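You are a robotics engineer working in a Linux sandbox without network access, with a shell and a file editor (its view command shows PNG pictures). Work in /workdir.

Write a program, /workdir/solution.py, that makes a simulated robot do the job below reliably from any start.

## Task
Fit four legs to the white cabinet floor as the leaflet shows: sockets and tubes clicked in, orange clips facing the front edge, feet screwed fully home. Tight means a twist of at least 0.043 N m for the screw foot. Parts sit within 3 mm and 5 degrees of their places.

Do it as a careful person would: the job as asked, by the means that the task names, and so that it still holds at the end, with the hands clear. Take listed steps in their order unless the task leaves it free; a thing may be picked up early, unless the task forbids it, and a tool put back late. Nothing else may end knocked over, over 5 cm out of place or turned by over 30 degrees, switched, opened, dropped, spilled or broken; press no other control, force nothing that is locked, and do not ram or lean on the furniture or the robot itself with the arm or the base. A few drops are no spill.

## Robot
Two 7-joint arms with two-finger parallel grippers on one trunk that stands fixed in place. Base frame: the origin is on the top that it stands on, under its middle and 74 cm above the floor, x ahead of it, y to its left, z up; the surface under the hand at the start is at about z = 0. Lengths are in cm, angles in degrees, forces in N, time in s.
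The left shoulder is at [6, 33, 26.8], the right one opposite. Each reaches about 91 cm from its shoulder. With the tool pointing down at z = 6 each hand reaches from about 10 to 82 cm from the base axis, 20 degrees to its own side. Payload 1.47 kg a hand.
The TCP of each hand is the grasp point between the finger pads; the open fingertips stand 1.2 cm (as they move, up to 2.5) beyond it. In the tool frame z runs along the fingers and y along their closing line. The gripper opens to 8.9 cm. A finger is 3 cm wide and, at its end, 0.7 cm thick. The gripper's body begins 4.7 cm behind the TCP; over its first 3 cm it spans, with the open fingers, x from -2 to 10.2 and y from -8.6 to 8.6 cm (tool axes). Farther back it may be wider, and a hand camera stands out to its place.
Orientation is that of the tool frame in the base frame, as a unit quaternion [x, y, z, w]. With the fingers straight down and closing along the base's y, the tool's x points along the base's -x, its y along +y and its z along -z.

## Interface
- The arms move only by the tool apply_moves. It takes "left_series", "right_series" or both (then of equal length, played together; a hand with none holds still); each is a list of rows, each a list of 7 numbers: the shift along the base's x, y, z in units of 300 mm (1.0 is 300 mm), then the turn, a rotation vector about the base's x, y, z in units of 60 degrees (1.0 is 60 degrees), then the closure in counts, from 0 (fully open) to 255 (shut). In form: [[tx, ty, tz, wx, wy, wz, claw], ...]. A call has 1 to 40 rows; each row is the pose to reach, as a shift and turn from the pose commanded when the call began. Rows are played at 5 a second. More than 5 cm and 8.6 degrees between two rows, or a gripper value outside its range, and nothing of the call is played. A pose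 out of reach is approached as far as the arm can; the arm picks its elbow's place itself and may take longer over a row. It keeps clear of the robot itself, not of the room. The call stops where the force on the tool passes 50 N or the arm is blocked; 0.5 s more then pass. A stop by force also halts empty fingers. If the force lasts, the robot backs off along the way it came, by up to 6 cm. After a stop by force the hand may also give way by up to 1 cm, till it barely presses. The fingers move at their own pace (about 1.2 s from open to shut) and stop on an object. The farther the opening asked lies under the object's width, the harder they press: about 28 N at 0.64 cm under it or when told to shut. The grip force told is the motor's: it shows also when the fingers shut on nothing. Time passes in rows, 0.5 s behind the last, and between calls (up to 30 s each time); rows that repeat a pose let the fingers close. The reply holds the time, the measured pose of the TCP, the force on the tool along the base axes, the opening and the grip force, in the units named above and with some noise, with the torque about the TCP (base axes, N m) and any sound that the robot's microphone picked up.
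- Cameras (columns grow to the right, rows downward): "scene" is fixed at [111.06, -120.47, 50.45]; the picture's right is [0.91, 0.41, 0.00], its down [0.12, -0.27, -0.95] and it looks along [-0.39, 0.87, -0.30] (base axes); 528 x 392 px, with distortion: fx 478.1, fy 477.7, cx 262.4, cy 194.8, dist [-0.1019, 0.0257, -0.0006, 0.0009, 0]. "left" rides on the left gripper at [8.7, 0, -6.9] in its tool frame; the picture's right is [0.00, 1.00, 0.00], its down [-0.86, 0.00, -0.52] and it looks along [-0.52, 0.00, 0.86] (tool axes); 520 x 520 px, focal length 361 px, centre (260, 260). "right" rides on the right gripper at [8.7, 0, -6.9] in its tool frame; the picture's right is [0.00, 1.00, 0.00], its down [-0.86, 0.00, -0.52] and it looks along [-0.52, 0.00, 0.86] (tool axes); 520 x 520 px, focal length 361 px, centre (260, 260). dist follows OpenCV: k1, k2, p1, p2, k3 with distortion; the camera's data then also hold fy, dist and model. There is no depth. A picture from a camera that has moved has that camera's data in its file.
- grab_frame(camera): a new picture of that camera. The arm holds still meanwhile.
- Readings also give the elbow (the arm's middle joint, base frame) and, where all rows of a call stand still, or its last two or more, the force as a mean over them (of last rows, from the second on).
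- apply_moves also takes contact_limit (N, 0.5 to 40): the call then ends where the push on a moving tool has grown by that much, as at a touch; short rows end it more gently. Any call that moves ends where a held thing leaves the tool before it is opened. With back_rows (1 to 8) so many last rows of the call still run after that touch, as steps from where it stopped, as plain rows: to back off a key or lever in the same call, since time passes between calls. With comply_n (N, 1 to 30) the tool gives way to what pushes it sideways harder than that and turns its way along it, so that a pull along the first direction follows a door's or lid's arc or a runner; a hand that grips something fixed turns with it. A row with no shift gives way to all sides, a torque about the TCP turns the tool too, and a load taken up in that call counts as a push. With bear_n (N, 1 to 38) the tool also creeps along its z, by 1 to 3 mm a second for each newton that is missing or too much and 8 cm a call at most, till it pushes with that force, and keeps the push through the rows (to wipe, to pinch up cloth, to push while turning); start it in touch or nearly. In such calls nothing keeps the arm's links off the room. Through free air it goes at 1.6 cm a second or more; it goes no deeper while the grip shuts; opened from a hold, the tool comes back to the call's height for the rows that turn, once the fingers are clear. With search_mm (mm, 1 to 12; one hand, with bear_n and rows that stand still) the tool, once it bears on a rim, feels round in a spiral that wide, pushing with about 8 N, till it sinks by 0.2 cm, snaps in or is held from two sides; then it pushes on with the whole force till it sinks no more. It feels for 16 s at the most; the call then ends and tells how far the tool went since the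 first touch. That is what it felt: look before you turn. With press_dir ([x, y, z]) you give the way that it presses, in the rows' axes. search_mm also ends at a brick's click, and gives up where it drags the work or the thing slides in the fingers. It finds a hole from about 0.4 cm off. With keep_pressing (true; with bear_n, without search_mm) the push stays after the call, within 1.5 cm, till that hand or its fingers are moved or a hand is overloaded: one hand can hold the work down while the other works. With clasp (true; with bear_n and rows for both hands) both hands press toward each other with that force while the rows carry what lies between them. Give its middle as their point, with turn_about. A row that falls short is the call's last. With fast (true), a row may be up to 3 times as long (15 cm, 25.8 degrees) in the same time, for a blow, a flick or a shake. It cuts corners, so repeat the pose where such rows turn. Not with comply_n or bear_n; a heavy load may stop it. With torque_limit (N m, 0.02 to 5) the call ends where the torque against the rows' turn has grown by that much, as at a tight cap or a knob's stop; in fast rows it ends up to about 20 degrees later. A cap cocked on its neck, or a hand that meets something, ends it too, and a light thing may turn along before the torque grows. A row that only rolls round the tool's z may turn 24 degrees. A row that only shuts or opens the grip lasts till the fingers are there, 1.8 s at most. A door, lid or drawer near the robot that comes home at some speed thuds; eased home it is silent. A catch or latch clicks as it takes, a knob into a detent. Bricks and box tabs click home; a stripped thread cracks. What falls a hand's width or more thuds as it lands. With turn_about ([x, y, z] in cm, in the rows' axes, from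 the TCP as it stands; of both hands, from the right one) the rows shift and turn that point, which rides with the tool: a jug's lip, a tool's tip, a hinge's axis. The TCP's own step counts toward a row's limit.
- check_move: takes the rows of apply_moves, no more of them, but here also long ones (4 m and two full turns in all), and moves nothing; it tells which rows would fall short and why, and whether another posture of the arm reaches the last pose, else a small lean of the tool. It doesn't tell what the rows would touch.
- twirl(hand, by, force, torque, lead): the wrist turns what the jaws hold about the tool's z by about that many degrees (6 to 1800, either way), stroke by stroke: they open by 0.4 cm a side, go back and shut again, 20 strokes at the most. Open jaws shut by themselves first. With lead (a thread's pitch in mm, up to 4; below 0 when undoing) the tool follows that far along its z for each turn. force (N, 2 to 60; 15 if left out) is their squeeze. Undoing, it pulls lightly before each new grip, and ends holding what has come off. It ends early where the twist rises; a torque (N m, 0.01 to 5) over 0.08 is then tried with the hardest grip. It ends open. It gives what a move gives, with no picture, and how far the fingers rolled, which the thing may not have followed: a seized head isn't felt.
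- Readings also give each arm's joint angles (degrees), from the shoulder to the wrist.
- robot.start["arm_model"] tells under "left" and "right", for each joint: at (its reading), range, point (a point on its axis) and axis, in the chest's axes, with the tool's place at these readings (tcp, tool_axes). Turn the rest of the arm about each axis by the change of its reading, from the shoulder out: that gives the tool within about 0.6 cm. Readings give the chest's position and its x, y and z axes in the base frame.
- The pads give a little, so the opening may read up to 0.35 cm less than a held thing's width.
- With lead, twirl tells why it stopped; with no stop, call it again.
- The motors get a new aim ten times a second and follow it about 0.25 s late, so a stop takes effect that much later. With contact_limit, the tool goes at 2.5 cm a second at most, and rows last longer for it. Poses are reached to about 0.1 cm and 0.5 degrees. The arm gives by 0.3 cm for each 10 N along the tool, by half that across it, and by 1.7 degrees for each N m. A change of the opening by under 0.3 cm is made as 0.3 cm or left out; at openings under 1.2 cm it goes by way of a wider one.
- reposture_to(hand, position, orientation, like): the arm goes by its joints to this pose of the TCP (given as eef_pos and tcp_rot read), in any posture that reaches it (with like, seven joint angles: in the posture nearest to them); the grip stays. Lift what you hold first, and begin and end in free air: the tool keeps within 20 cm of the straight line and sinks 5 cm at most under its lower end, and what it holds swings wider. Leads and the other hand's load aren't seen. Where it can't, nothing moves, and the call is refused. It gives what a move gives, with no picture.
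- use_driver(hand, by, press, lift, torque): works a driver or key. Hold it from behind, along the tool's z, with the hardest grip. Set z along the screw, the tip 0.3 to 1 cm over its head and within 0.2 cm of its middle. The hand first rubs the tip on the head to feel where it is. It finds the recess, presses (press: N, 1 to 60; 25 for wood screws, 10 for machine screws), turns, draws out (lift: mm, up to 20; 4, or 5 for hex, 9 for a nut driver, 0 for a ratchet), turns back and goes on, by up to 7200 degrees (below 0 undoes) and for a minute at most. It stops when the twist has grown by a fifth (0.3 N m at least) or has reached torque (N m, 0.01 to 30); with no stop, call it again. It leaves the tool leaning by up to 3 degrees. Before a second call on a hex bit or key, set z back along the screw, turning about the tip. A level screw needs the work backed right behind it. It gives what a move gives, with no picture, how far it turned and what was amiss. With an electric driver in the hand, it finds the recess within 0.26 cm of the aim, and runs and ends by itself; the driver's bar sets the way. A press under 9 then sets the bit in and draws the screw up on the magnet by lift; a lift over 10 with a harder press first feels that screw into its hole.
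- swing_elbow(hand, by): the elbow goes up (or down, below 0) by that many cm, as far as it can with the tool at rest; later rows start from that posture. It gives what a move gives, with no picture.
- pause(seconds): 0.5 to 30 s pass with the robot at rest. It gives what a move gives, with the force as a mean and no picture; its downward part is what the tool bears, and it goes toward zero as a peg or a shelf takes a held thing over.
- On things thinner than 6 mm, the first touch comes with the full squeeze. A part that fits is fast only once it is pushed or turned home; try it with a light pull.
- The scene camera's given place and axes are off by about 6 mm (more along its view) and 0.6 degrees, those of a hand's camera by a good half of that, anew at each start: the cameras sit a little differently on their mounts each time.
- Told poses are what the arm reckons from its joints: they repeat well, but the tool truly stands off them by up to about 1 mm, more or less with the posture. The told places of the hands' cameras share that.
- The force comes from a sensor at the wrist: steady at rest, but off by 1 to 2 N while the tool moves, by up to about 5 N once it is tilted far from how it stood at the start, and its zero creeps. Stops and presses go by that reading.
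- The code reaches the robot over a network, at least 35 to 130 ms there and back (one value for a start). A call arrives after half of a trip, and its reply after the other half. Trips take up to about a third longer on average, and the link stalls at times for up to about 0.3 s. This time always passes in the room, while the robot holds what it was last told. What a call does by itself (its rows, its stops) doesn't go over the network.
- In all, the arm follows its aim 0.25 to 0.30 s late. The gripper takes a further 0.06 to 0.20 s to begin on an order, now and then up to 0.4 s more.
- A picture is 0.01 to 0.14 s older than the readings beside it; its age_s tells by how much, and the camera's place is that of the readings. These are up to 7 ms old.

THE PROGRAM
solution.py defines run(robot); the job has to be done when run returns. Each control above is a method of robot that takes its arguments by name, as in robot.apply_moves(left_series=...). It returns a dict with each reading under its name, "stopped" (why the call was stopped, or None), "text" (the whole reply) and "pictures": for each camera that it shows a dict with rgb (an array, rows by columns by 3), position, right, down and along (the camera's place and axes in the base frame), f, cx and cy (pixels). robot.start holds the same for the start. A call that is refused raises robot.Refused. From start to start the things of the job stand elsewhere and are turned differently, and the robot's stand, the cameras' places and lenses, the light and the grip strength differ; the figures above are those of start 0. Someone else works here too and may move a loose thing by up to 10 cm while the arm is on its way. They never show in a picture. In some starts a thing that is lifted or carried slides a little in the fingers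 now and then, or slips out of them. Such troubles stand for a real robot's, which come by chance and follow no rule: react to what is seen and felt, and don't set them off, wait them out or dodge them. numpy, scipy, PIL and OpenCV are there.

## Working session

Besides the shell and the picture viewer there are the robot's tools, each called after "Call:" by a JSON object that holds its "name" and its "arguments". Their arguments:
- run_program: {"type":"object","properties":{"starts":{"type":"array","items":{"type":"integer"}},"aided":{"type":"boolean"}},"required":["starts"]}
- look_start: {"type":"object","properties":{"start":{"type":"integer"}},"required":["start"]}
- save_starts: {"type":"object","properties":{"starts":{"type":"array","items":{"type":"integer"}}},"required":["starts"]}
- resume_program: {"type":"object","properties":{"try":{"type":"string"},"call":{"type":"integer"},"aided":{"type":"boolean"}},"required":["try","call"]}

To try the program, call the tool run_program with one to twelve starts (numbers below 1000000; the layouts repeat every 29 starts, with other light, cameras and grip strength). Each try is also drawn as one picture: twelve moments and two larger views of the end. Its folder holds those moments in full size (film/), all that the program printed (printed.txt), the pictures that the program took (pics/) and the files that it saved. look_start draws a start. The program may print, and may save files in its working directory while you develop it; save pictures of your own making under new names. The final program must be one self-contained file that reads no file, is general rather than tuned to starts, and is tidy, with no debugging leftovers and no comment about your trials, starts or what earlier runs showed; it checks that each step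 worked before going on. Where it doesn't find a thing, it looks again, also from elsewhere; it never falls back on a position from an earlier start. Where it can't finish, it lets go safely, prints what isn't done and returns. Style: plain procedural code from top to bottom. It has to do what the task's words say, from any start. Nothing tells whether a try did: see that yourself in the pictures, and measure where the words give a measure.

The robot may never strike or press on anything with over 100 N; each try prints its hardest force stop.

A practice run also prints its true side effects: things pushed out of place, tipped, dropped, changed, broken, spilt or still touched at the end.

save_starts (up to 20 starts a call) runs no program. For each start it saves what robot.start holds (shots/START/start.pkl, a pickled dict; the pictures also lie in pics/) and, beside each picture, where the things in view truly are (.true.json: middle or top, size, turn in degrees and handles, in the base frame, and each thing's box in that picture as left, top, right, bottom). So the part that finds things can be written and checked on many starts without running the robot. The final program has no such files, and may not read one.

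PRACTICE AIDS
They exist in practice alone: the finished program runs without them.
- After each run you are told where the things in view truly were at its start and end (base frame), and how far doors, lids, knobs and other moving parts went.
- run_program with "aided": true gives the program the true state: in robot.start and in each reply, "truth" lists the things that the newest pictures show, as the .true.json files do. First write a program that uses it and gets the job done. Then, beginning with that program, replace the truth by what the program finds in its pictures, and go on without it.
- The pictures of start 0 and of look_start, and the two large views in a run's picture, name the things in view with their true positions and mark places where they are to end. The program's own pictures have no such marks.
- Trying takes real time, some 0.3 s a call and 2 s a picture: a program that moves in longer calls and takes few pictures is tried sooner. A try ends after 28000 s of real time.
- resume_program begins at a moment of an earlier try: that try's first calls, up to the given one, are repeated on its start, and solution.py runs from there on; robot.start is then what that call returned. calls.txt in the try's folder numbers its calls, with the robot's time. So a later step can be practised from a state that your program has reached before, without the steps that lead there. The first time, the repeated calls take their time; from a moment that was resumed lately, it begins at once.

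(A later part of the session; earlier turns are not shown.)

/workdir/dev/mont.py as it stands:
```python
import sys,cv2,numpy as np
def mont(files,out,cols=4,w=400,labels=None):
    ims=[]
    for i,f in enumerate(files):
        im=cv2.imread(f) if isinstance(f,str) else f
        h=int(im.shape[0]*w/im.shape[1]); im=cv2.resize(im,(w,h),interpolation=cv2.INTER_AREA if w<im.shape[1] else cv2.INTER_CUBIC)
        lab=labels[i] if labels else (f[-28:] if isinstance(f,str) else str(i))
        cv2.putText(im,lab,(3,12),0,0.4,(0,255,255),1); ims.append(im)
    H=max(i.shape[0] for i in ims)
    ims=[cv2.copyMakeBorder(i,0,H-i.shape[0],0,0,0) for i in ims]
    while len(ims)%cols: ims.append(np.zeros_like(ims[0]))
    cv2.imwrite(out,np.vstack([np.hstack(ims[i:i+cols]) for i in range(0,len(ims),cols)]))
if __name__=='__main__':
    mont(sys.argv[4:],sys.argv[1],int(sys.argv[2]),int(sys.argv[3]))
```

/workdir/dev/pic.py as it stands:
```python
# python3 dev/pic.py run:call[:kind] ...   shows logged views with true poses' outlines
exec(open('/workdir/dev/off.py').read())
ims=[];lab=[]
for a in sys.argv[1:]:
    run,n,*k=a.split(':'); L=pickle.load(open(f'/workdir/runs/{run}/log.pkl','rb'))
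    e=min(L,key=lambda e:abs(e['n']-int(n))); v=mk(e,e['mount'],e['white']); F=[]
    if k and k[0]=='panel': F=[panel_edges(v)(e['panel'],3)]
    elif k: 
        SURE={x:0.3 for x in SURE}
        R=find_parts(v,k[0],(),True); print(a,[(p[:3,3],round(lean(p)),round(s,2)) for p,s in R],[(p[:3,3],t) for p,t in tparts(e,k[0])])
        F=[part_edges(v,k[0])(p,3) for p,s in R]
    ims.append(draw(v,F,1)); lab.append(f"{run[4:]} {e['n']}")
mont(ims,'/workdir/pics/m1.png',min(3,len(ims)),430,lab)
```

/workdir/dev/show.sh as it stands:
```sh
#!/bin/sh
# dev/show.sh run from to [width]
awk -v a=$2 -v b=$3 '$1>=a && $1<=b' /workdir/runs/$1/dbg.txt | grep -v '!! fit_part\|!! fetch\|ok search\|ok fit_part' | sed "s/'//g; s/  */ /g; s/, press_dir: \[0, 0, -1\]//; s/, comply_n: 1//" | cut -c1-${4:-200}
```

Call:
{"name": "run_program", "arguments": {"starts": [43,44,45,47,49,50], "aided": true}}

```text
start 43: the program ran to its end; ended at 771 s after 495 calls; force stops 0; side effects: none; picture: runs/029_start43/film.png
truly, at the start (base frame, cm): cabinet floor panel middle [55.7, -3.1, 0.9], turned -176.0 degrees; toe kick clip middle [63.6, -41.3, 2.9], turned 171.0 degrees; toe kick clip middle [65.5, 22.4, 2.9], turned -9.0 degrees; leg socket middle [55.1, -45.2, 3.2], turned 81.0 degrees; leg tube middle [47.7, -44.1, 4.7], turned 81.0 degrees; screw foot middle [40.1, -43.0, 2.9], turned 81.0 degrees; leg socket middle [57.2, 20.1, 3.2], turned 81.0 degrees; leg tube middle [49.8, 21.3, 4.7], turned 81.0 degrees; screw foot middle [42.2, 22.6, 2.9], turned 81.0 degrees; leg socket middle [56.5, -36.5, 3.2], turned 81.0 degrees; leg tube middle [49.0, -35.4, 4.7], turned 81.0 degrees; screw foot middle [41.4, -34.3, 2.9], turned 81.0 degrees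; leg socket middle [58.7, 28.8, 3.2], turned 81.0 degrees; leg tube middle [51.3, 30.0, 4.7], turned 81.0 degrees; screw foot middle [43.7, 31.3, 2.9], turned 81.0 degrees; leg leaflet middle [19.6, -6.1, 13.3], turned 90.0 degrees
truly, at the end (base frame, cm): cabinet floor panel middle [54.6, -2.9, 0.9], turned -176.0 degrees; toe kick clip middle [48.1, -8.0, 4.6], turned 122.0 degrees; toe kick clip middle [39.9, 5.4, 5.7], turned -175.0 degrees; leg socket middle [40.0, 4.6, 2.8], turned 142.0 degrees; leg tube middle [69.2, -10.3, 6.6], turned 117.0 degrees; screw foot middle [40.1, -43.0, 2.9], turned 81.0 degrees; leg socket middle [41.3, -12.4, 2.8], turned 43.0 degrees; leg tube middle [41.3, -12.4, 6.6], turned 44.0 degrees; screw foot middle [42.2, 22.6, 2.9], turned 81.0 degrees; leg socket middle [69.2, -10.3, 2.8], turned 104.0 degrees; leg tube middle [40.0, 4.6, 6.6], turned 126.0 degrees; screw foot middle [41.4, -34.3, 2.9], turned 81.0 degrees; leg socket middle [67.9, 6.7, 2.8], turned 61.0 degrees; leg tube middle [67.9, 6.7, 6.6], turned 55.0 degrees; screw foot middle [43.7, 31.3, 2.9], turned 81.0 degrees; left leg board middle [51.8, -40.3, 1.1], turned 81.0 degrees
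Setback: the part slipped out of the fingers.
Setback: no loose clip was found.
Setback: no loose clip was found.
Setback: no loose clip was found.
Setback: no loose clip was found.
Setback: no loose clip was found.
Setback: no loose clip was found.
Setback: no loose clip was found.
Setback: no loose clip was found.
Stopped: a step failed eight times over.
Leg 1 (front): not done: clip fitted, foot set in, foot screwed home, clip seen to face the front.
Leg 2 (front): not done: foot set in, foot screwed home, clip seen to face the front.
Leg 3 (back): not done: foot set in, foot screwed home.
Leg 4 (back): not done: foot set in, foot screwed home.

start 44: the program ran to its end; ended at 1127 s after 704 calls; force stops 0; side effects: none; picture: runs/029_start44/film.png
truly, at the start (base frame, cm): cabinet floor panel middle [53.2, -6.8, 0.9], turned -88.0 degrees; toe kick clip middle [64.7, -48.1, 2.9], turned 160.0 degrees; toe kick clip middle [66.7, 22.3, 2.9], turned -1.0 degrees; leg socket middle [55.7, -50.4, 3.2], turned 70.0 degrees; leg tube middle [48.6, -47.8, 4.7], turned 70.0 degrees; screw foot middle [41.3, -45.3, 2.9], turned 70.0 degrees; leg socket middle [58.8, 18.7, 3.2], turned 89.0 degrees; leg tube middle [51.3, 18.8, 4.7], turned 89.0 degrees; screw foot middle [43.6, 18.9, 2.9], turned 89.0 degrees; leg socket middle [58.6, -42.1, 3.2], turned 70.0 degrees; leg tube middle [51.5, -39.6, 4.7], turned 70.0 degrees; screw foot middle [44.3, -37.0, 2.9], turned 70.0 degrees; leg socket middle [58.9, 27.5, 3.2], turned 89.0 degrees; leg tube middle [51.4, 27.6, 4.7], turned 89.0 degrees; screw foot middle [39.1, 34.1, 2.5], turned 84.0 degrees; leg leaflet middle [22.8, -2.3, 13.3], turned 83.0 degrees
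truly, at the end (base frame, cm): cabinet floor panel middle [52.7, -6.9, 0.9], turned -89.0 degrees; toe kick clip middle [43.7, -21.1, 5.7], turned -88.0 degrees; toe kick clip middle [43.1, 7.0, 5.7], turned -90.0 degrees; leg socket middle [44.5, -21.0, 2.8], turned 107.0 degrees; leg tube middle [44.5, -21.0, 6.6], turned 107.0 degrees; screw foot middle [41.3, -45.3, 2.9], turned 70.0 degrees; leg socket middle [60.8, 7.3, 2.8], turned 80.0 degrees; leg tube middle [60.8, 7.3, 6.6], turned 82.0 degrees; screw foot middle [55.8, -2.5, 4.3], turned -174.0 degrees; leg socket middle [61.5, -20.7, 2.8], turned 92.0 degrees; leg tube middle [61.5, -20.7, 6.6], turned 91.0 degrees; screw foot middle [44.3, -37.0, 2.9], turned 70.0 degrees; leg socket middle [43.9, 7.0, 2.8], turned 59.0 degrees; leg tube middle [43.9, 7.0, 6.6], turned 60.0 degrees; screw foot middle [43.8, 7.0, 9.8], turned 44.0 degrees; teal crew t-shirt middle [22.8, -51.3, 4.4], its own corners (two of the hem, then the upper outer ends) [[32.2, -50.5, 0.3], [21.8, -53.2, 0.2], [30.9, -38.4, 1.2], [29.7, -57.2, 0.1]], the middle of its top edge [11.8, -48.1, 0.4], 12% lying open
Setback: the fingers did not close on the clip.
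Setback: the part slipped out of the fingers.
Setback: the part slipped out of the fingers.
Setback: the part slipped out of the fingers.
Setback: the foot would not go in.
Setback: the part slipped out of the fingers.
Setback: the foot is no longer where it was.
Setback: the foot is no longer where it was.
Setback: the foot is no longer where it was.
Setback: the foot is no longer where it was.
Setback: the foot is no longer where it was.
Setback: the foot is no longer where it was.
Setback: the part slipped out of the fingers.
Setback: the foot is no longer where it was.
Setback: the foot is no longer where it was.
Stopped: a step failed eight times over.
Leg 1 (front): not done: clip seen to face the front.
Leg 2 (front): not done: foot set in, foot screwed home, clip seen to face the front.
Leg 3 (back): not done: foot set in, foot screwed home.
Leg 4 (back): not done: foot set in, foot screwed home.

start 45: the program ran to its end; ended at 1214 s after 735 calls; force stops 0; side effects: none; picture: runs/029_start45/film.png
truly, at the start (base frame, cm): cabinet floor panel middle [56.0, -13.3, 0.9], turned 96.0 degrees; toe kick clip middle [65.3, -53.4, 2.9], turned 159.0 degrees; toe kick clip middle [68.5, 19.7, 2.9], turned 6.0 degrees; leg socket middle [56.2, -55.4, 3.2], turned 69.0 degrees; leg tube middle [49.2, -52.8, 4.7], turned 69.0 degrees; screw foot middle [42.0, -50.1, 2.9], turned 69.0 degrees; leg socket middle [61.1, 15.3, 3.2], turned 96.0 degrees; leg tube middle [53.7, 14.5, 4.7], turned 96.0 degrees; screw foot middle [46.0, 13.8, 2.9], turned 96.0 degrees; leg socket middle [59.3, -47.2, 3.2], turned 69.0 degrees; leg tube middle [52.3, -44.5, 4.7], turned 69.0 degrees; screw foot middle [45.1, -41.8, 2.9], turned 69.0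 degrees; leg socket middle [60.3, 24.0, 3.2], turned 96.0 degrees; leg tube middle [52.8, 23.3, 4.7], turned 96.0 degrees; screw foot middle [45.0, 27.8, 2.5], turned -107.0 degrees; leg leaflet middle [23.2, -4.4, 13.3], turned 102.0 degrees
truly, at the end (base frame, cm): cabinet floor panel middle [55.2, -13.0, 0.9], turned 96.0 degrees; toe kick clip middle [66.0, -25.9, 5.7], turned 97.0 degrees; toe kick clip middle [63.0, 1.9, 5.7], turned 98.0 degrees; leg socket middle [48.3, -27.9, 2.8], turned 100.0 degrees; leg tube middle [65.2, -26.1, 6.6], turned 101.0 degrees; screw foot middle [42.0, -50.1, 2.9], turned 69.0 degrees; leg socket middle [45.3, 0.0, 2.8], turned 73.0 degrees; leg tube middle [62.2, 1.8, 6.6], turned 87.0 degrees; screw foot middle [62.2, 1.8, 9.8], turned 133.0 degrees; leg socket middle [65.2, -26.1, 2.8], turned 90.0 degrees; leg tube middle [48.3, -27.9, 6.6], turned 90.0 degrees; screw foot middle [45.1, -41.8, 2.9], turned 69.0 degrees; leg socket middle [62.2, 1.8, 2.8], turned 75.0 degrees; leg tube middle [45.3, 0.0, 6.6], turned 66.0 degrees; screw foot middle [52.9, -12.9, 3.7], turned 29.0 degrees; left leg board middle [54.0, -49.9, 1.1], turned 69.0 degrees
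Setback: the part slipped out of the fingers.
Setback: the part slipped out of the fingers.
Setback: the fingers did not close on the clip.
Setback: the fingers did not close on the clip.
Setback: the fingers did not close on the clip.
Setback: the fingers did not close on the clip.
Setback: the fingers did not close on the clip.
Setback: the part slipped out of the fingers.
Setback: the foot is no longer where it was.
Setback: the part slipped out of the fingers.
Setback: the foot is no longer where it was.
Setback: a finger met something beside the foot.
Setback: the foot is no longer where it was.
Setback: the foot is no longer where it was.
Setback: the foot is no longer where it was.
Setback: the foot is no longer where it was.
Stopped: a step failed eight times over.
Leg 1 (front): not done: foot set in, foot screwed home, clip seen to face the front.
Leg 2 (front): not done: clip seen to face the front.
Leg 3 (back): not done: foot set in, foot screwed home.
Leg 4 (back): not done: foot set in, foot screwed home.

start 47: the program ran to its end; ended at 971 s after 604 calls; force stops 0; side effects: none; picture: runs/029_start47/film.png
truly, at the start (base frame, cm): cabinet floor panel middle [52.8, -6.8, 0.9], turned 89.0 degrees; toe kick clip middle [69.2, -40.1, 2.9], turned -176.0 degrees; toe kick clip middle [69.1, 27.8, 2.9], turned 11.0 degrees; leg socket middle [61.8, -45.8, 3.2], turned 94.0 degrees; leg tube middle [54.3, -46.4, 4.7], turned 94.0 degrees; screw foot middle [46.7, -47.0, 2.9], turned 94.0 degrees; leg socket middle [62.1, 22.7, 3.2], turned 101.0 degrees; leg tube middle [54.7, 21.3, 4.7], turned 101.0 degrees; screw foot middle [47.2, 19.9, 2.9], turned 101.0 degrees; leg socket middle [61.1, -37.0, 3.2], turned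 94.0 degrees; leg tube middle [53.7, -37.6, 4.7], turned 94.0 degrees; screw foot middle [39.1, -32.3, 2.5], turned 122.0 degrees; leg socket middle [60.4, 31.4, 3.2], turned 101.0 degrees; leg tube middle [53.1, 30.0, 4.7], turned 101.0 degrees; screw foot middle [45.5, 28.5, 2.9], turned 101.0 degrees; leg leaflet middle [20.1, -3.0, 13.3], turned 97.0 degrees
truly, at the end (base frame, cm): cabinet floor panel middle [52.1, -6.8, 0.9], turned 88.0 degrees; toe kick clip middle [64.4, -23.8, 4.6], turned 82.0 degrees; toe kick clip middle [61.1, -21.1, 5.8], turned 89.0 degrees; leg socket middle [60.2, -21.1, 2.9], turned 120.0 degrees; leg tube middle [43.2, -20.6, 6.6], turned 127.0 degrees; screw foot middle [46.7, -47.0, 2.9], turned 94.0 degrees; leg socket middle [44.0, 7.4, 2.8], turned 75.0 degrees; leg tube middle [61.0, 6.9, 6.6], turned 88.0 degrees; screw foot middle [47.2, 19.9, 2.9], turned 101.0 degrees; leg socket middle [43.2, -20.6, 2.8], turned 117.0 degrees; leg tube middle [60.4, -21.1, 6.6], turned 113.0 degrees; screw foot middle [39.1, -32.3, 2.5], turned 122.0 degrees; leg socket middle [61.0, 6.9, 2.8], turned 78.0 degrees; leg tube middle [44.0, 7.4, 6.6], turned 71.0 degrees; screw foot middle [45.5, 28.5, 2.9], turned 101.0 degrees; teal crew t-shirt middle [22.8, -51.3, 4.4], its own corners (two of the hem, then the upper outer ends) [[32.2, -50.5, 0.3], [21.8, -53.2, 0.2], [30.9, -38.4, 1.2], [29.7, -57.2, 0.1]], the middle of its top edge [11.8, -48.1, 0.4], 12% lying open
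Setback: the part slipped out of the fingers.
Setback: the clip would not go in.
Setback: the part slipped out of the fingers.
Setback: no loose clip was found.
Setback: no loose clip was found.
Setback: no loose clip was found.
Setback: no loose clip was found.
Setback: no loose clip was found.
Setback: no loose clip was found.
Setback: no loose clip was found.
Setback: no loose clip was found.
Stopped: a step failed eight times over.
Leg 1 (front): not done: foot set in, foot screwed home, clip seen to face the front.
Leg 2 (front): not done: clip fitted, foot set in, foot screwed home, clip seen to face the front.
Leg 3 (back): not done: foot set in, foot screwed home.
Leg 4 (back): not done: foot set in, foot screwed home.

start 49: the program ran to its end; ended at 1210 s after 806 calls; force stops 0; side effects: lg foot0 is still touched; picture: runs/029_start49/film.png
truly, at the start (base frame, cm): cabinet floor panel middle [54.0, -5.7, 0.9], turned 90.0 degrees; toe kick clip middle [67.7, -43.2, 2.9], turned 179.0 degrees; toe kick clip middle [66.0, 30.4, 2.9], turned 11.0 degrees; leg socket middle [59.8, -48.1, 3.2], turned 89.0 degrees; leg tube middle [52.3, -48.0, 4.7], turned 89.0 degrees; screw foot middle [44.6, -47.9, 2.9], turned 89.0 degrees; leg socket middle [59.0, 25.3, 3.2], turned 101.0 degrees; leg tube middle [51.7, 23.9, 4.7], turned 101.0 degrees; screw foot middle [44.1, 22.5, 2.9], turned 101.0 degrees; leg socket middle [60.0, -39.3, 3.2], turned 89.0 degrees; leg tube middle [52.5, -39.2, 4.7], turned 89.0 degrees; screw foot middle [39.7, -37.0, 2.5], turned -25.0 degrees; leg socket middle [57.4, 34.0, 3.2], turned 101.0 degrees; leg tube middle [50.0, 32.6, 4.7], turned 101.0 degrees; screw foot middle [42.4, 31.1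, 2.9], turned 101.0 degrees; leg leaflet middle [23.5, 1.9, 13.3], turned 83.0 degrees
truly, at the end (base frame, cm): cabinet floor panel middle [53.4, -5.3, 0.9], turned 89.0 degrees; toe kick clip middle [62.5, -19.4, 5.7], turned 91.0 degrees; toe kick clip middle [62.8, 8.5, 5.7], turned -90.0 degrees; leg socket middle [44.7, -19.2, 2.8], turned 123.0 degrees; leg tube middle [44.7, -19.2, 6.6], turned 125.0 degrees; screw foot middle [48.3, 0.8, 21.2], turned -177.0 degrees; leg socket middle [62.1, 8.6, 2.8], turned 83.0 degrees; leg tube middle [62.1, 8.6, 6.6], turned 87.0 degrees; screw foot middle [62.1, 8.6, 9.8], turned -23.0 degrees; leg socket middle [61.7, -19.4, 2.8], turned 110.0 degrees; leg tube middle [61.7, -19.4, 6.6], turned 109.0 degrees; screw foot middle [39.7, -37.0, 2.5], turned -25.0 degrees; leg socket middle [45.1, 8.8, 2.8], turned 67.0 degrees; leg tube middle [45.1, 8.8, 6.6], turned 68.0 degrees; screw foot middle [47.5, -1.8, 3.7], turned -28.0 degrees; leg leaflet middle [23.5, 1.9, 13.3], turned 83.0 degrees
Setback: the part slipped out of the fingers.
Setback: a finger met something beside the clip.
Setback: the part slipped out of the fingers.
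Setback: the part slipped out of the fingers.
Setback: the part slipped out of the fingers.
Setback: the foot would not go in.
Setback: the part slipped out of the fingers.
Setback: the fingers did not close on the foot.
Setback: the foot is no longer where it was.
Setback: the foot is no longer where it was.
Setback: the left arm fell short of its aim.
Setback: a move was refused: row 1 steps farther than a row can; nothing moved.
Stopped: a step failed eight times over.
Stopped: the left arm fell short of its aim.
Leg 1 (front): not done: foot set in, foot screwed home, clip seen to face the front.
Leg 2 (front): not done: clip seen to face the front.
Leg 3 (back): not done: foot set in, foot screwed home.
Leg 4 (back): not done: foot set in, foot screwed home.

start 50: the program ran to its end; ended at 725 s after 493 calls; force stops 0; side effects: none; picture: runs/029_start50/film.png
truly, at the start (base frame, cm): cabinet floor panel middle [52.2, -6.5, 0.9], turned 88.0 degrees; toe kick clip middle [63.8, -42.4, 2.9], turned 170.0 degrees; toe kick clip middle [64.6, 29.8, 2.9], turned 13.0 degrees; leg socket middle [55.3, -46.0, 3.2], turned 80.0 degrees; leg tube middle [47.9, -44.7, 4.7], turned 80.0 degrees; screw foot middle [40.3, -43.4, 2.9], turned 80.0 degrees; leg socket middle [57.8, 24.4, 3.2], turned 103.0 degrees; leg tube middle [50.5, 22.7, 4.7], turned 103.0 degrees; screw foot middle [43.0, 21.0, 2.9], turned 103.0 degrees; leg socket middle [56.8, -37.4, 3.2], turned 80.0 degrees; leg tube middle [49.4, -36.1, 4.7], turned 80.0 degrees; screw foot middle [41.8, -34.7, 2.9], turned 80.0 degrees; leg socket middle [55.8, 33.0, 3.2], turned 103.0 degrees; leg tube middle [48.5, 31.3, 4.7], turned 103.0 degrees; screw foot middle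 [41.0, 29.5, 2.9], turned 103.0 degrees; leg leaflet middle [19.6, -3.0, 13.3], turned 79.0 degrees
truly, at the end (base frame, cm): cabinet floor panel middle [51.5, -6.5, 0.9], turned 88.0 degrees; toe kick clip middle [64.6, -32.5, 2.5], turned 109.0 degrees; toe kick clip middle [60.3, -20.8, 5.7], turned 89.0 degrees; leg socket middle [59.6, -20.8, 2.8], turned 108.0 degrees; leg tube middle [59.6, -20.8, 6.6], turned 109.0 degrees; screw foot middle [40.3, -43.4, 2.9], turned 80.0 degrees; leg socket middle [43.5, 7.8, 2.8], turned 78.0 degrees; leg tube middle [43.5, 7.8, 6.6], turned 82.0 degrees; screw foot middle [43.0, 21.0, 2.9], turned 103.0 degrees; leg socket middle [42.6, -20.2, 2.8], turned 104.0 degrees; leg tube middle [42.6, -20.2, 6.6], turned 103.0 degrees; screw foot middle [41.8, -34.7, 2.9], turned 80.0 degrees; leg socket middle [60.5, 7.2, 2.8], turned 80.0 degrees; leg tube middle [60.5, 7.2, 6.6], turned 80.0 degrees; screw foot middle [41.0, 29.5, 2.9], turned 103.0 degrees; left leg board middle [52.1, -41.0, 1.1], turned 80.0 degrees
Setback: the part slipped out of the fingers.
Setback: no loose clip was found.
Setback: no loose clip was found.
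Setback: no loose clip was found.
Setback: no loose clip was found.
Setback: no loose clip was found.
Setback: no loose clip was found.
Setback: no loose clip was found.
Setback: no loose clip was found.
Stopped: a step failed eight times over.
Leg 1 (front): not done: foot set in, foot screwed home, clip seen to face the front.
Leg 2 (front): not done: clip fitted, foot set in, foot screwed home, clip seen to face the front.
Leg 3 (back): not done: foot set in, foot screwed home.
Leg 4 (back): not done: foot set in, foot screwed home.
```

```bash
cd /workdir; grep -n DROP runs/029_start44/dbg.txt; dev/show.sh 029_start44 350 704 210 | grep -v "bear_n\|load" | head -120
```

```text
128: 263  413.4 DROP clip [ 55.36 -45.34  21.  ]
156: 306  493.1 DROP clip [57.34 16.49 21.  ]
184: 350  568.7 DROP foot [43.68 17.69 21.  ]
248: 521  801.3 DROP foot [49.53 -5.95 21.  ]
356: 673 1070.3 DROP foot [59.01  3.41 21.  ]
 350 568.7 DROP foot [43.68 17.69 21. ]
 351 568.7 . l 1 {} [43.66, 17.68, 21.0] F [1.1, 0.8, -0.3] M [-0.12, 0.16, -0.01] o 8.83 q7 2.7 [heard: thud]
 358 583.6 seated foot [43.76 6.96 9.73] score 0.04 filled 0.50 true [44.9 18.2 4.1]
 358 583.6 ok retake [left, foot, 0]
 362 590.6 found foot z36 [([38.32 35.33 2.32], 49, -55, 0.93, [-0.78 1.23 -0.18], 0), ([44.89 18.13 4.32], 67, 33, 0.89, [-0.01 -0.07 0.22], 66), ([25.83 -9.6 2. ], 80, -21, 0.7, [-18.47 27.4 -0.9 ], 0)]
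 362 590.6 found socket z36 []
 362 590.6 found tube z36 []
 362 590.6 found clip z36 []
 362 590.6 found foot z36 [([39.07 34.13 2.05], 0, 0, 0.92, [-0.03 0.03 -0.45], 0)]
 366 600.6 leg 0 [43.71 6.97] local [-0. 0.01] err [-0.09 -0.03] panel err [-0.2 0.04] 0.2 [52.7, -6.9, 0.9] -89.0
 370 606.9 found foot z17 [([44.85 18.24 4.1 ], 66, 32, 0.91, [-0.05 0.04 -0. ], 66)]
 370 606.9 examined [44.85 18.24 4.09] 31 66 err [-0.05 0.04 -0.01] 66
 371 606.9 way left H31 t-25 [46.22 19.08 5.38] room 2.2 direct
 377 621.1 ok take [left, foot, 0]
 383 621.1 unreachable H-155 t42 [44.18 7.2 13.02]
 385 621.1 rolls [60, 75, 90] slant 42
 389 626.5 held foot [-1.57 -0.06 2.54] score 0.63 lean 14.8 err [-0.61 -0.08 0.68] true tilt 0 
 397 626.5 rolls [105, 90, 75] slant 27
 401 631.4 held foot [-0.49 -0.05 1.98] score 0.60 lean 0.1 err [0.39 0.03 0.13] true tilt 15 
 401 631.4 leg 0 [43.86 6.91] local [0.01 0.01] err [ 0.06 -0.09] panel err [-0.05 -0.02] 0.2 [52.7, -6.9, 0.9] -89.0
 409 645.1 unreachable H-155 t27 [44.24 7.13 12.99]
 410 645.1 unreachable H-140 t27 [44.17 7.22 12.99]
 412 645.1 unreachable H-125 t27 [44.07 7.29 12.99]
 416 645.1 rolls [-60, -75, 60] slant 27
 420 649.3 held foot [-0.48 -0.02 1.97] score 0.49 lean 0.3 err [0.46 0.03 0.09] true tilt 15 
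 420 649.3 leg 0 [43.86 6.91] local [0. 0.] err [-0.04 0.01] panel err [-0.05 -0.02] 0.2 [52.7, -6.9, 0.9] -89.0
 434 662.2 rolls [-120, -105, -90] slant 27
 439 670.8 held foot [-1.49 -0.04 2.54] score 0.62 lean 5.0 err [-0.59 -0.04 0.77] true tilt 16 
 439 670.8 leg 0 [43.86 6.96] local [0.01 0. ] err [0.06 0.06] panel err [-0.03 0.05] 0.3 [52.7, -6.9, 0.9] -89.0
 458 693.6 rolls [-120, -105, -90] slant 21
 462 696.9 held foot [-1.45 -0.05 2.5 ] score 0.62 lean 0.3 err [-0.58 -0.06 0.65] true tilt 20 
 462 696.9 leg 0 [43.84 6.98] local [0.01 0.01] err [ 0.04 -0.02] panel err [-0.08 0.05] 0.2 [52.7, -6.9, 0.9] -89.0
 473 719.2 ok insert [left, 0]
 483 736.1 . l 1 {} [54.58, -17.64, 36.04] F [0.8, 1.1, -0.4] M [-0.17, 0.1, -0.06] o 5.0 q7 49.0 [left hand out of reach, approached as far as the arm can: row 1 (row 1: the arm is stretched; short by 0.6 cm a
 486 739.0 . l 1 {contact_limit: 10} [54.62, -17.62, 35.97] F [0.4, 0.9, -0.2] M [-0.12, 0.06, -0.05] o 5.0 q7 49.1 [left hand out of reach, approached as far as the arm can: row 1 (row 1: the arm is stretched;
 497 755.9 ok put_down [left]
 501 763.6 seated foot [43.82 6.92 9.63] score 0.03 filled 0.51 true [49.3 -6.4 3.7]
 501 763.6 ok retake [left, foot, 0]
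 505 770.8 found foot z36 [([49.24 -6.47 3.35], 66, -41, 0.92, [-0.06 -0.07 -0.35], 66)]
 505 770.8 found socket z36 []
 505 770.8 found tube z36 []
 505 770.8 found clip z36 []
 505 770.8 found foot z36 []
 509 780.2 leg 0 [43.74 6.95] local [-0. 0.01] err [-0.06 -0.05] panel err [-0.15 0.03] 0.3 [52.7, -6.9, 0.9] -89.0
 513 786.4 found foot z17 []
 513 786.4 examined [48.9 -6.06 2.78] -42 65 err [-0.4 0.34 -0.92] 66
 514 786.4 way left H-42 t-15 [50.07 -7.14 3.93] room 2.2 direct
 520 800.1 ok take [left, foot, 0]
 521 801.3 DROP foot [49.53 -5.95 21. ]
 522 801.3 . l 1 {} [49.49, -5.91, 20.99] F [0.6, 0.7, 0.5] M [-0.1, 0.1, 0.0] o 8.87 q7 -10.6 [heard: thud]
 529 817.0 seated foot [43.76 6.9 10.44] score 0.03 filled 0.49 true [53.5 -8.3 4.3]
 529 817.0 ok retake [left, foot, 0]
 533 824.1 found foot z36 [([53.48 -8.3 4.91], 180, -180, 0.59, [-0.02 -0. 0.61], 180)]
 533 824.1 found socket z36 []
 533 824.1 found tube z36 []
 533 824.1 found clip z36 []
 533 824.1 found foot z36 [([53.45 -8.28 1.8 ], 0, 0, 0.59, [-0.05 0.02 -2.5 ], 180)]
 537 834.1 leg 0 [43.75 6.95] local [-0. 0.01] err [-0.05 -0.05] panel err [-0.14 0.03] 0.3 [52.7, -6.9, 0.9] -89.0
 541 840.3 found foot z18 []
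 541 840.3 !! examine the foot is no longer where it was
 541 840.3 !! take the foot is no longer where it was
 546 850.2 found foot z36 [([38.96 34.08 2. ], 0, 0, 0.9, [-0.14 -0.02 -0.5 ], 0)]
 549 853.8 found foot z12 [([39.11 34.09 2.37], 0, 0, 0.92, [ 0.01 -0.01 -0.13], 0)]
 551 855.0 found foot z8 [([39.13 34.13 2.42], 0, 0, 0.87, [ 0.03 0.03 -0.08], 0)]
 554 860.7 ok take [left, foot, 0]
 557 863.9 held foot [-0.07 -0.02 2.43] score 0.88 lean 0.2 err [ 0.01 -0.06 0.05] true tilt 0 
 557 863.9 leg 0 [43.83 6.99] local [-0. 0.01] err [ 0.03 -0.01] panel err [-0.08 0.05] 0.2 [52.7, -6.9, 0.9] -89.0
 564 874.2 ok insert [left, 0]
 608 949.9 leg 0 [43.95 6.93] local [-0. 0.] err [ 0.05 -0.07] panel err [0.06 0.02] 0.3 [52.7, -6.9, 0.9] -89.0
 608 949.9 seated foot [43.91 6.92 9.81] score 0.84 filled 1.00 true [43.8 7. 9.8]
 608 949.9 foot height 9.81 true [43.8 7. 9.8]
 608 949.9 ok screw_home [left, 0]
 612 956.9 found foot z36 []
 612 956.9 found foot z36 []
 614 960.9 found foot z36 [([53.58 -8.19 1.68], 0, 0, 0.69, [ 0.08 0.11 -2.62], 180)]
 614 960.9 found socket z36 []
 614 960.9 found tube z36 []
 614 960.9 found clip z36 []
 614 960.9 found foot z36 [([53.58 -8.19 1.68], 0, 0, 0.69, [ 0.08 0.11 -2.62], 180)]
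 617 965.1 found foot z18 []
 617 965.1 !! examine the foot is no longer where it was
 617 965.1 !! take the foot is no longer where it was
 622 976.7 found foot z36 []
 622 976.7 found foot z36 []
 624 980.2 found foot z36 [([53.59 -8.18 1.94], 0, 0, 0.73, [ 0.09 0.12 -2.36], 180)]
 624 980.2 found socket z36 []
 624 980.2 found tube z36 []
 624 980.2 found clip z36 []
 624 980.2 found foot z36 [([53.59 -8.18 1.94], 0, 0, 0.73, [ 0.09 0.12 -2.36], 180)]
 627 985.2 found foot z17 []
 627 985.2 !! examine the foot is no longer where it was
 627 985.2 !! take the foot is no longer where it was
 632 996.2 found foot z36 []
 632 996.2 found foot z36 []
 634 999.8 found foot z36 [([53.61 -8.15 1.67], 0, 0, 0.67, [ 0.11 0.15 -2.63], 180)]
 634 999.8 found socket z36 []
 634 999.8 found tube z36 []
 634 999.8 found clip z36 []
 634 999.8 found foot z36 [([53.61 -8.15 1.67], 0, 0, 0.67, [ 0.11 0.15 -2.63], 180)]
 637 1004.0 found foot z17 []
 637 1004.0 !! examine the foot is no longer where it was
 637 1004.0 !! take the foot is no longer where it was
 642 1013.5 found foot z36 []
 642 1013.5 found foot z36 []
 644 1017.1 found foot z36 [([53.61 -8.17 1.67], 0, 0, 0.68, [ 0.11 0.13 -2.63], 180)]
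 644 1017.1 found socket z36 []
 644 1017.1 found tube z36 []
 644 1017.1 found clip z36 []
 644 1017.1 found foot z36 [([53.61 -8.17 1.67], 0, 0, 0.68, [ 0.11 0.13 -2.63], 180)]
 647 1021.3 found foot z18 []
 647 1021.3 !! examine the foot is no longer where it was
 647 1021.3 !! take the foot is no longer where it was
 652 1032.4 found foot z36 []
 652 1032.4 found foot z36 []
 654 1035.9 found foot z36 [([53.56 -8.21 1.64], 0, 0, 0.72, [ 0.06 0.09 -2.66], 180)]
 654 1035.9 found socket z36 []
 654 1035.9 found tube z36 []
 654 1035.9 found clip z36 []
 654 1035.9 found foot z36 [([53.56 -8.21 1.64], 0, 0, 0.72, [ 0.06 0.09 -2.66], 180)]
 657 1040.3 found foot z18 []
```

```bash
cd /workdir; cat dev/off.py; python3 dev/pic.py 029_start44:389 029_start44:401 029_start44:439 029_start44:513:foot 029_start44:541:foot 029_start44:614:foot 2>&1 | cut -c1-300
```

```text
import pickle,sys,cv2,numpy as np,glob,time
sys.path.insert(0,'/workdir/dev')
from mont import mont
for _f in sorted(glob.glob('/workdir/src/[a-c]_*.py')): exec(compile(open(_f).read(),_f,'exec'))
np.set_printoptions(precision=2,suppress=True,linewidth=170)
def toolpose(e):
    h=e['h']; T=np.eye(4); T[:3,:3]=Rotation.from_quat(e['r'][h+'_tcp_rot']).as_matrix(); T[:3,3]=e['r'][h+'_eef_pos']; return T
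NOM=np.eye(4); NOM[:3,:3]=Rotation.from_euler("ZX",[90,-31.14],degrees=True).as_matrix(); NOM[:3,3]=[8.66,0,-6.96]
def mk(e,mount=NOM,white=(225,225,225)):
    return make_view(e['pic'],toolpose(e),e['r'][e['h']+'_opening'],mount,white)
def tpanel(e):
    P=[t for t in e['truth'] if 'panel' in t['name']]
    return frame((*P[0]['centre'][:2],1.8),P[0]['yaw']-90) if P else None
def draw(view,found=(),k=2,fingers=True):
    im=cv2.resize(np.clip(view.rgb[:,:,::-1]**0.75*225,0,255).astype(np.uint8),None,fx=k,fy=k,interpolation=cv2.INTER_CUBIC)
    for pts,slope,off,dis in found:
        for q,o,d in zip(project(view,pts),off,dis):
            cv2.circle(im,tuple(np.round(((q+.5)*k-.5)*16).astype(int)),14,(0,255,0) if abs(o)<1.2 and d>.5 else (0,0,255) if d>.5 else (255,0,255),-1,cv2.LINE_AA,4)
    if fingers:
        for f in view.fingers: cv2.polylines(im,[np.round(hull(view,f)[1]*k).astype(np.int32)],True,(255,255,0),1)
    return im

KN={'socket':'leg socket','tube':'leg tube','clip':'toe kick clip','foot':'screw foot'}
def tparts(e,kind):
    out=[]
    for t in e['truth']:
        if t['name']==KN[kind]:
            p=frame(t['centre'],t.get('yaw',0)-90,0)
            if kind=='clip': p[:3,3]-=0.75*p[:3,0]
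            out.append((p,t.get('tilt',0)))
    return out
def calib(n):
    L=pickle.load(open(f'/workdir/runs/013_start{n}/log.pkl','rb')); out={}
    for h in ('left','right'):
        E=[e for e in L if e['h']==h][1:]; v=mk(E[0]); P=find_panel(v)
        w=np.percentile(sample(v.rgb,project(v,carry(P,box(np.linspace(-12,9,8),np.linspace(-17,17,12),(0,))))),75,axis=0)*225
        out[h]=(solve_mount([mk(e,NOM,w) for e in E],NOM,P)[0],w)
    return out
def crop(view,found,ctr,half=70,k=4):
    im=draw(view,found,k); q=(project(view,ctr)*k).astype(int); h=half*k
    im=cv2.copyMakeBorder(im,2*h,2*h,2*h,2*h,0); return im[q[1]+h:q[1]+3*h,q[0]+h:q[0]+3*h].copy()
029_start44:513:foot [(array([ 44.31, -19.79,   4.  ]), 56, np.float64(0.46)), (array([40.58, 14.78,  1.89]), 66, np.float64(0.33)), (array([31.71, 10.46,  3.57]), 64, np.float64(0.32))] [(array([ 41.3, -45.3,   2.9]), 0), (array([49.3, -6.4,  3.7]), 66), (array([ 44.3, -37. ,   2.9]), 0), (array([3
029_start44:541:foot [(array([29.5 , 12.7 ,  1.88]), 68, np.float64(0.32)), (array([40.13, 10.83,  3.61]), 0, np.float64(0.32))] [(array([ 41.3, -45.3,   2.9]), 0), (array([53.5, -8.3,  4.3]), 180), (array([ 44.3, -37. ,   2.9]), 0), (array([39.1, 34.1,  2.5]), 0)]
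029_start44:614:foot [(array([60.51,  6.81,  6.28]), 180, np.float64(0.74)), (array([53.58, -8.19,  1.68]), 0, np.float64(0.69)), (array([ 61.08, -19.18,   3.83]), 0, np.float64(0.67)), (array([ 29.93, -16.56,   3.83]), 69, np.float64(0.53)), (array([40.55,  8.73,  4.92]), 58, np.float64(0.45)), (ar
```

View /workdir/pics/m1.png

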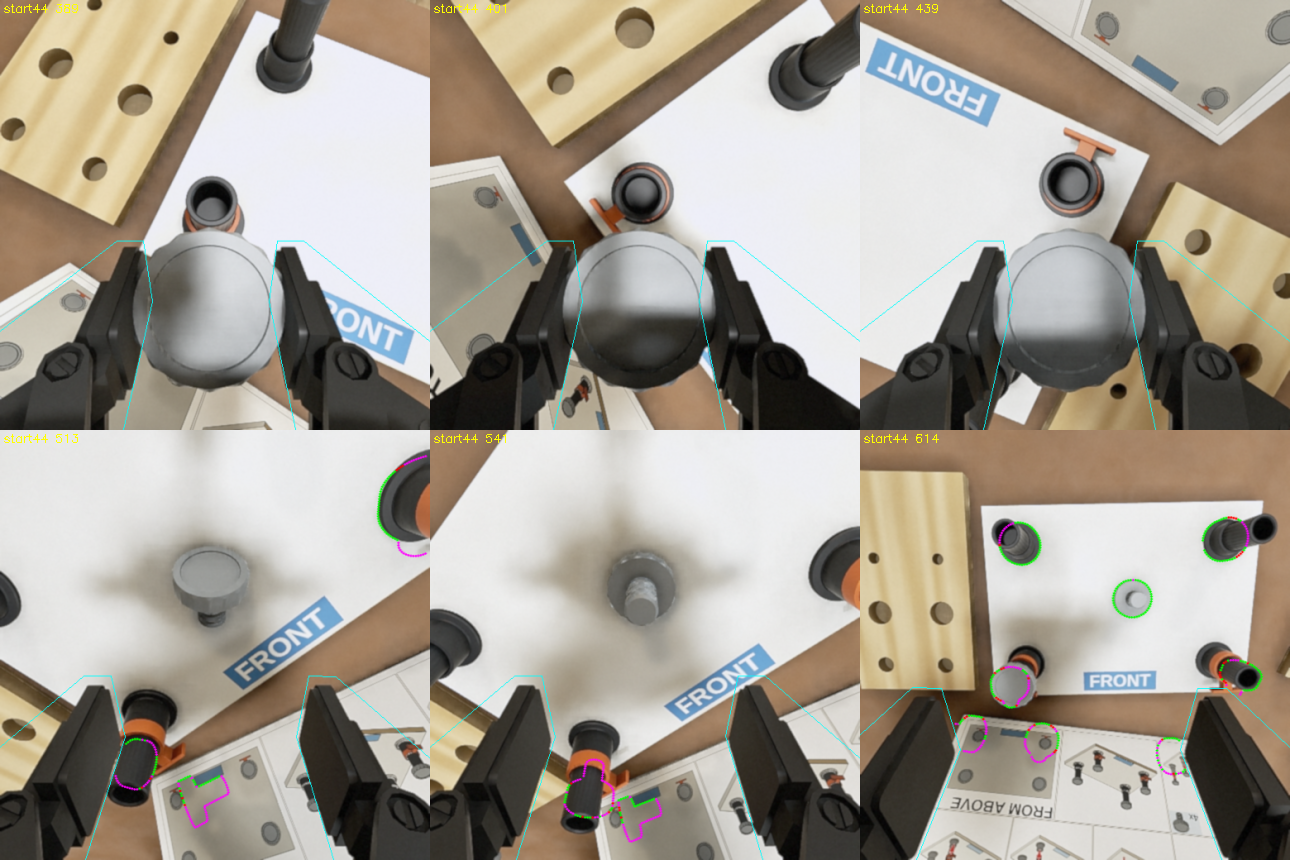

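```bash
cd /workdir; grep -n DROP runs/029_start45/dbg.txt runs/029_start49/dbg.txt runs/029_start47/dbg.txt; dev/show.sh 029_start45 285 420 170 | grep -v "bear_n\|load\|found socket\|found tube\|found foot\|seated\|retake" | head -50; echo; dev/show.sh 029_start47 245 400 170 | grep -v "bear_n\|load\|found socket\|found tube\|found foot\|seated\|retake" | head -40
```

```text
runs/029_start45/dbg.txt:119: 242  383.0 DROP clip [ 65.23 -36.82  21.  ]
runs/029_start45/dbg.txt:147: 286  458.8 DROP clip [63.29  4.5  21.  ]
runs/029_start45/dbg.txt:257: 479  757.2 DROP foot [54.27 13.68 21.  ]
runs/029_start45/dbg.txt:318: 604  978.2 DROP foot [46.02 -1.03 21.  ]
runs/029_start49/dbg.txt:119: 247  385.0 DROP clip [ 65.49 -35.27  21.  ]
runs/029_start49/dbg.txt:171: 328  518.1 DROP clip [64.32 22.38 21.  ]
runs/029_start49/dbg.txt:205: 389  617.3 DROP foot [56.83 12.48 21.  ]
runs/029_start49/dbg.txt:248: 498  790.3 DROP foot [44.4  11.41 21.  ]
runs/029_start49/dbg.txt:293: 619  918.9 DROP foot [47.32  3.15 21.  ]
runs/029_start47/dbg.txt:120: 250  382.3 DROP clip [ 62.   -24.37  21.  ]
runs/029_start47/dbg.txt:187: 377  638.2 DROP clip [ 54.72 -13.61  21.  ]
 285 456.5 ok take [left, clip, 1]
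 286 458.8 DROP clip [63.29 4.5 21. ]
 287 458.8 . l 1 {} [63.34, 4.45, 21.02] F [0.4, 0.5, 0.0] M [-0.1, 0.06, 0.01] o 8.88 q7 -11.3 [heard: thud]
 296 473.0 found clip z36 [([68.44 8.85 0.54], 0, -79, 0.96, [-0.01 -0.19 -0.16], 0)]
 296 473.0 found clip z36 [([68.44 8.85 0.54], 0, -79, 0.96, [-0.01 -0.19 -0.16], 0)]
 299 477.8 found clip z18 [([68.32 8.82 0.59], 0, -78, 0.89, [-0.12 -0.21 -0.11], 0)]
 299 477.8 examined [68.33 8.82 0.61] -78 0 err [-0.12 -0.21 -0.09] 0
 303 484.4 . l 10 {contact_limit: 7} [68.36, 8.84, 3.9] F [-0.2, 0.8, 1.4] M [-0.07, 0.12, -0.02] o 6.2 q7 -59.0 stopped in row 10 (left hand): the force on the tool chan
 305 491.8 !! take the fingers did not close on the clip
 316 511.3 found clip z36 [([68.42 8.85 1.25], 0, -78, 0.9, [-0.02 -0.18 0.55], 0)]
 316 511.3 found clip z36 [([68.42 8.85 1.25], 0, -78, 0.9, [-0.02 -0.18 0.55], 0)]
 319 515.7 found clip z17 [([68.3 8.87 0.61], 0, -78, 0.88, [-0.14 -0.16 -0.09], 0)]
 319 515.7 examined [68.3 8.87 0.61] -78 0 err [-0.14 -0.16 -0.09] 0
 324 515.7 way_out left 0 H6 t0 [68.54 8.07 2.8 ] width 5.7
 328 520.6 . l 11 {contact_limit: 7} [68.56, 7.99, 3.81] F [-0.4, 0.5, 1.3] M [-0.01, 0.13, 0.05] o 7.88 q7 21.0 stopped in row 11 (left hand): the force on the tool chan
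 330 528.2 !! take the fingers did not close on the clip
 341 544.6 found clip z36 [([68.45 8.82 0.87], 0, -78, 0.92, [ 0.01 -0.21 0.17], 0)]
 341 544.6 found clip z36 [([68.45 8.82 0.87], 0, -78, 0.92, [ 0.01 -0.21 0.17], 0)]
 344 548.9 found clip z18 [([68.33 8.84 0.62], 0, -78, 0.9, [-0.11 -0.19 -0.08], 0)]
 344 548.9 examined [68.33 8.84 0.62] -78 0 err [-0.11 -0.19 -0.08] 0
 349 548.9 way_out left 1 H36 t0 [68.42 7.69 2.8 ] width 6.1
 353 554.6 . l 11 {contact_limit: 7} [68.49, 7.8, 3.69] F [-0.7, 1.3, 2.2] M [0.01, 0.12, 0.02] o 8.25 q7 48.4 stopped in row 11 (left hand): the force on the tool change
 355 562.0 !! take the fingers did not close on the clip
 366 577.6 found clip z36 [([68.43 8.87 1.08], 0, -78, 0.96, [-0.01 -0.16 0.38], 0)]
 366 577.6 found clip z36 [([68.43 8.87 1.08], 0, -78, 0.96, [-0.01 -0.16 0.38], 0)]
 369 582.2 found clip z18 [([68.35 8.84 0.59], 0, -78, 0.87, [-0.09 -0.19 -0.11], 0)]
 369 582.2 examined [68.35 8.84 0.59] -78 0 err [-0.09 -0.19 -0.11] 0
 374 582.2 way_out left 2 H-24 t0 [68.69 7.62 2.8 ] width 6.1
 376 584.1 . l 10 {contact_limit: 7} [68.75, 7.61, 3.7] F [0.3, -0.5, 1.0] M [-0.02, 0.11, 0.01] o 8.2 q7 -6.7 stopped in row 10 (left hand): the force on the tool change
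 378 591.6 !! take the fingers did not close on the clip
 389 607.7 found clip z36 [([68.42 8.84 1.3 ], 0, -78, 0.87, [-0.02 -0.19 0.6 ], 0)]
 389 607.7 found clip z36 [([68.42 8.84 1.3 ], 0, -78, 0.87, [-0.02 -0.19 0.6 ], 0)]
 392 612.2 found clip z18 [([68.35 8.83 0.61], 0, -78, 0.88, [-0.1 -0.21 -0.09], 0)]
 392 612.2 examined [68.35 8.83 0.61] -78 0 err [-0.1 -0.21 -0.09] 0
 397 612.2 way_out left 3 H96 t0 [68.59 8.02 2.8 ] width 4.4
 401 619.4 . l 11 {contact_limit: 7} [68.61, 8.05, 3.83] F [-0.1, 0.5, 1.1] M [-0.13, 0.14, -0.01] o 6.55 q7 104.9 stopped in row 11 (left hand): the force on the tool ch
 403 626.6 !! take the fingers did not close on the clip
 414 643.0 found clip z36 [([68.43 8.84 1.32], 0, -78, 0.9, [-0.02 -0.19 0.62], 0)]
 414 643.0 found clip z36 [([68.43 8.84 1.32], 0, -78, 0.9, [-0.02 -0.19 0.62], 0)]
 417 647.5 found clip z18 [([68.33 8.86 0.61], 0, -78, 0.91, [-0.11 -0.18 -0.09], 0)]
 417 647.5 examined [68.33 8.86 0.61] -78 0 err [-0.11 -0.18 -0.09] 0

 246 373.1 found clip z8 [([ 69.24 -40.9 2.86], 0, 94, 0.95, [-0.02 -0.05 -0.04], 0)]
 249 379.3 ok take [right, clip, 0]
 250 382.3 DROP clip [ 62. -24.37 21. ]
 251 382.3 . r 1 {} [62.01, -24.43, 21.07] F [0.1, 0.1, 0.1] M [-0.02, 0.02, -0.01] o 8.88 q7 -20.0 [heard: thud]
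 260 398.2 found clip z36 []
 262 400.4 found clip z36 []
 264 403.1 found clip z36 []
 266 405.7 found clip z36 []
 268 408.3 found clip z36 []
 272 415.0 found clip z36 [([68.9 28.59 2.92], 0, -79, 0.94, [0.04 0.06 0.02], 0)]
 272 415.0 found clip z36 [([68.9 28.59 2.92], 0, -79, 0.94, [0.04 0.06 0.02], 0)]
 275 419.1 found clip z18 [([68.84 28.55 2.79], 0, -79, 0.88, [-0.02 0.01 -0.11], 0)]
 275 419.1 examined [68.85 28.55 2.8 ] -79 0 err [-0.01 0.01 -0.1 ] 0
 281 433.1 ok take [left, clip, 0]
 288 449.5 ok put_down [left]
 292 453.9 found clip z36 [([49.16 -6.74 1.94], 0, -43, 0.86, [ 0. -0.05 -0.56], 0)]
 292 453.9 found clip z36 [([49.16 -6.74 1.94], 0, -43, 0.86, [ 0. -0.05 -0.56], 0)]
 295 458.6 found clip z18 [([49.15 -6.74 2.52], 0, -43, 0.86, [-0. -0.05 0.02], 0)]
 295 458.6 examined [49.15 -6.73 2.53] -43 0 err [ 0. -0.04 0.03] 0
 301 471.8 ok take [right, clip, 0]
 304 474.3 held clip [-0.07 0.01 2.19] score 0.88 lean 0.2 err [-0.03 -0. 0.01] true tilt 0 dyaw -0.4
 304 474.3 leg 0 [ 60.39 -21.01] local [-0. -0.] err [-0.01 -0.01] panel err [-0.02 -0.03] -0.2 [52.2, -6.8, 0.9] 89.0
 312 494.8 held clip [-0.11 0.01 2.23] score 0.91 lean 6.9 err [-0.13 0.01 0.2 ] true tilt 8 dyaw -0.3
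 312 494.8 leg 0 [ 60.33 -20.97] local [-0.01 0.01] err [0.03 0.03] panel err [-0.04 0.01] -0.3 [52.2, -6.8, 0.9] 89.0
 322 522.8 held clip [-0.15 -0. 2.23] score 0.89 lean 7.6 err [-0.14 0.01 0.18] true tilt 8 dyaw -0.3
 322 522.8 leg 0 [ 60.26 -20.97] local [-0. 0.02] err [-0.04 0.03] panel err [0.03 0.02] -0.5 [52.1, -6.8, 0.9] 89.0
 331 544.2 held clip [-0.08 -0.01 2.15] score 0.95 lean 8.1 err [-0.04 0.02 0.18] true tilt 8 dyaw -0.2
 331 544.2 leg 0 [ 60.28 -21.03] local [-0.01 0.01] err [-0.02 -0.03] panel err [ 0.04 -0.03] -0.4 [52.1, -6.8, 0.9] 89.0
 340 566.2 rolls [0, 70, -70] slant 23
 342 567.3 held clip [-0.08 -0.04 2.14] score 0.98 lean 8.0 err [ 0.02 -0.07 0.12] true tilt 8 dyaw -1.5
 342 567.3 leg 0 [ 60.24 -20.99] local [-0.01 0.01] err [-0.06 0.01] panel err [-0. 0.01] -0.4 [52.1, -6.8, 0.9] 89.0
 350 594.4 ok insert [right, 0]
 363 616.2 ok put_down [right]
 369 623.0 found clip z36 [([49.64 -6.64 1.92], 0, 27, 0.76, [ 0.01 0. -0.58], 0)]
 369 623.0 found clip z36 [([49.64 -6.64 1.92], 0, 27, 0.76, [ 0.01 0. -0.58], 0)]
 372 627.7 found clip z18 [([49.62 -6.65 2.46], 0, 27, 0.93, [-0.01 -0.01 -0.04], 0)]
 372 627.7 examined [49.62 -6.65 2.47] 27 0 err [-0.01 -0.01 -0.03] 0
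 376 637.0 ok take [right, clip, 0]
 377 638.2 DROP clip [ 54.72 -13.61 21. ]
 378 638.2 . r 1 {} [54.77, -13.54, 21.05] F [0.4, 0.1, 0.3] M [-0.01, 0.07, 0.0] o 8.88 q7 -4.5 [heard: thud]
```

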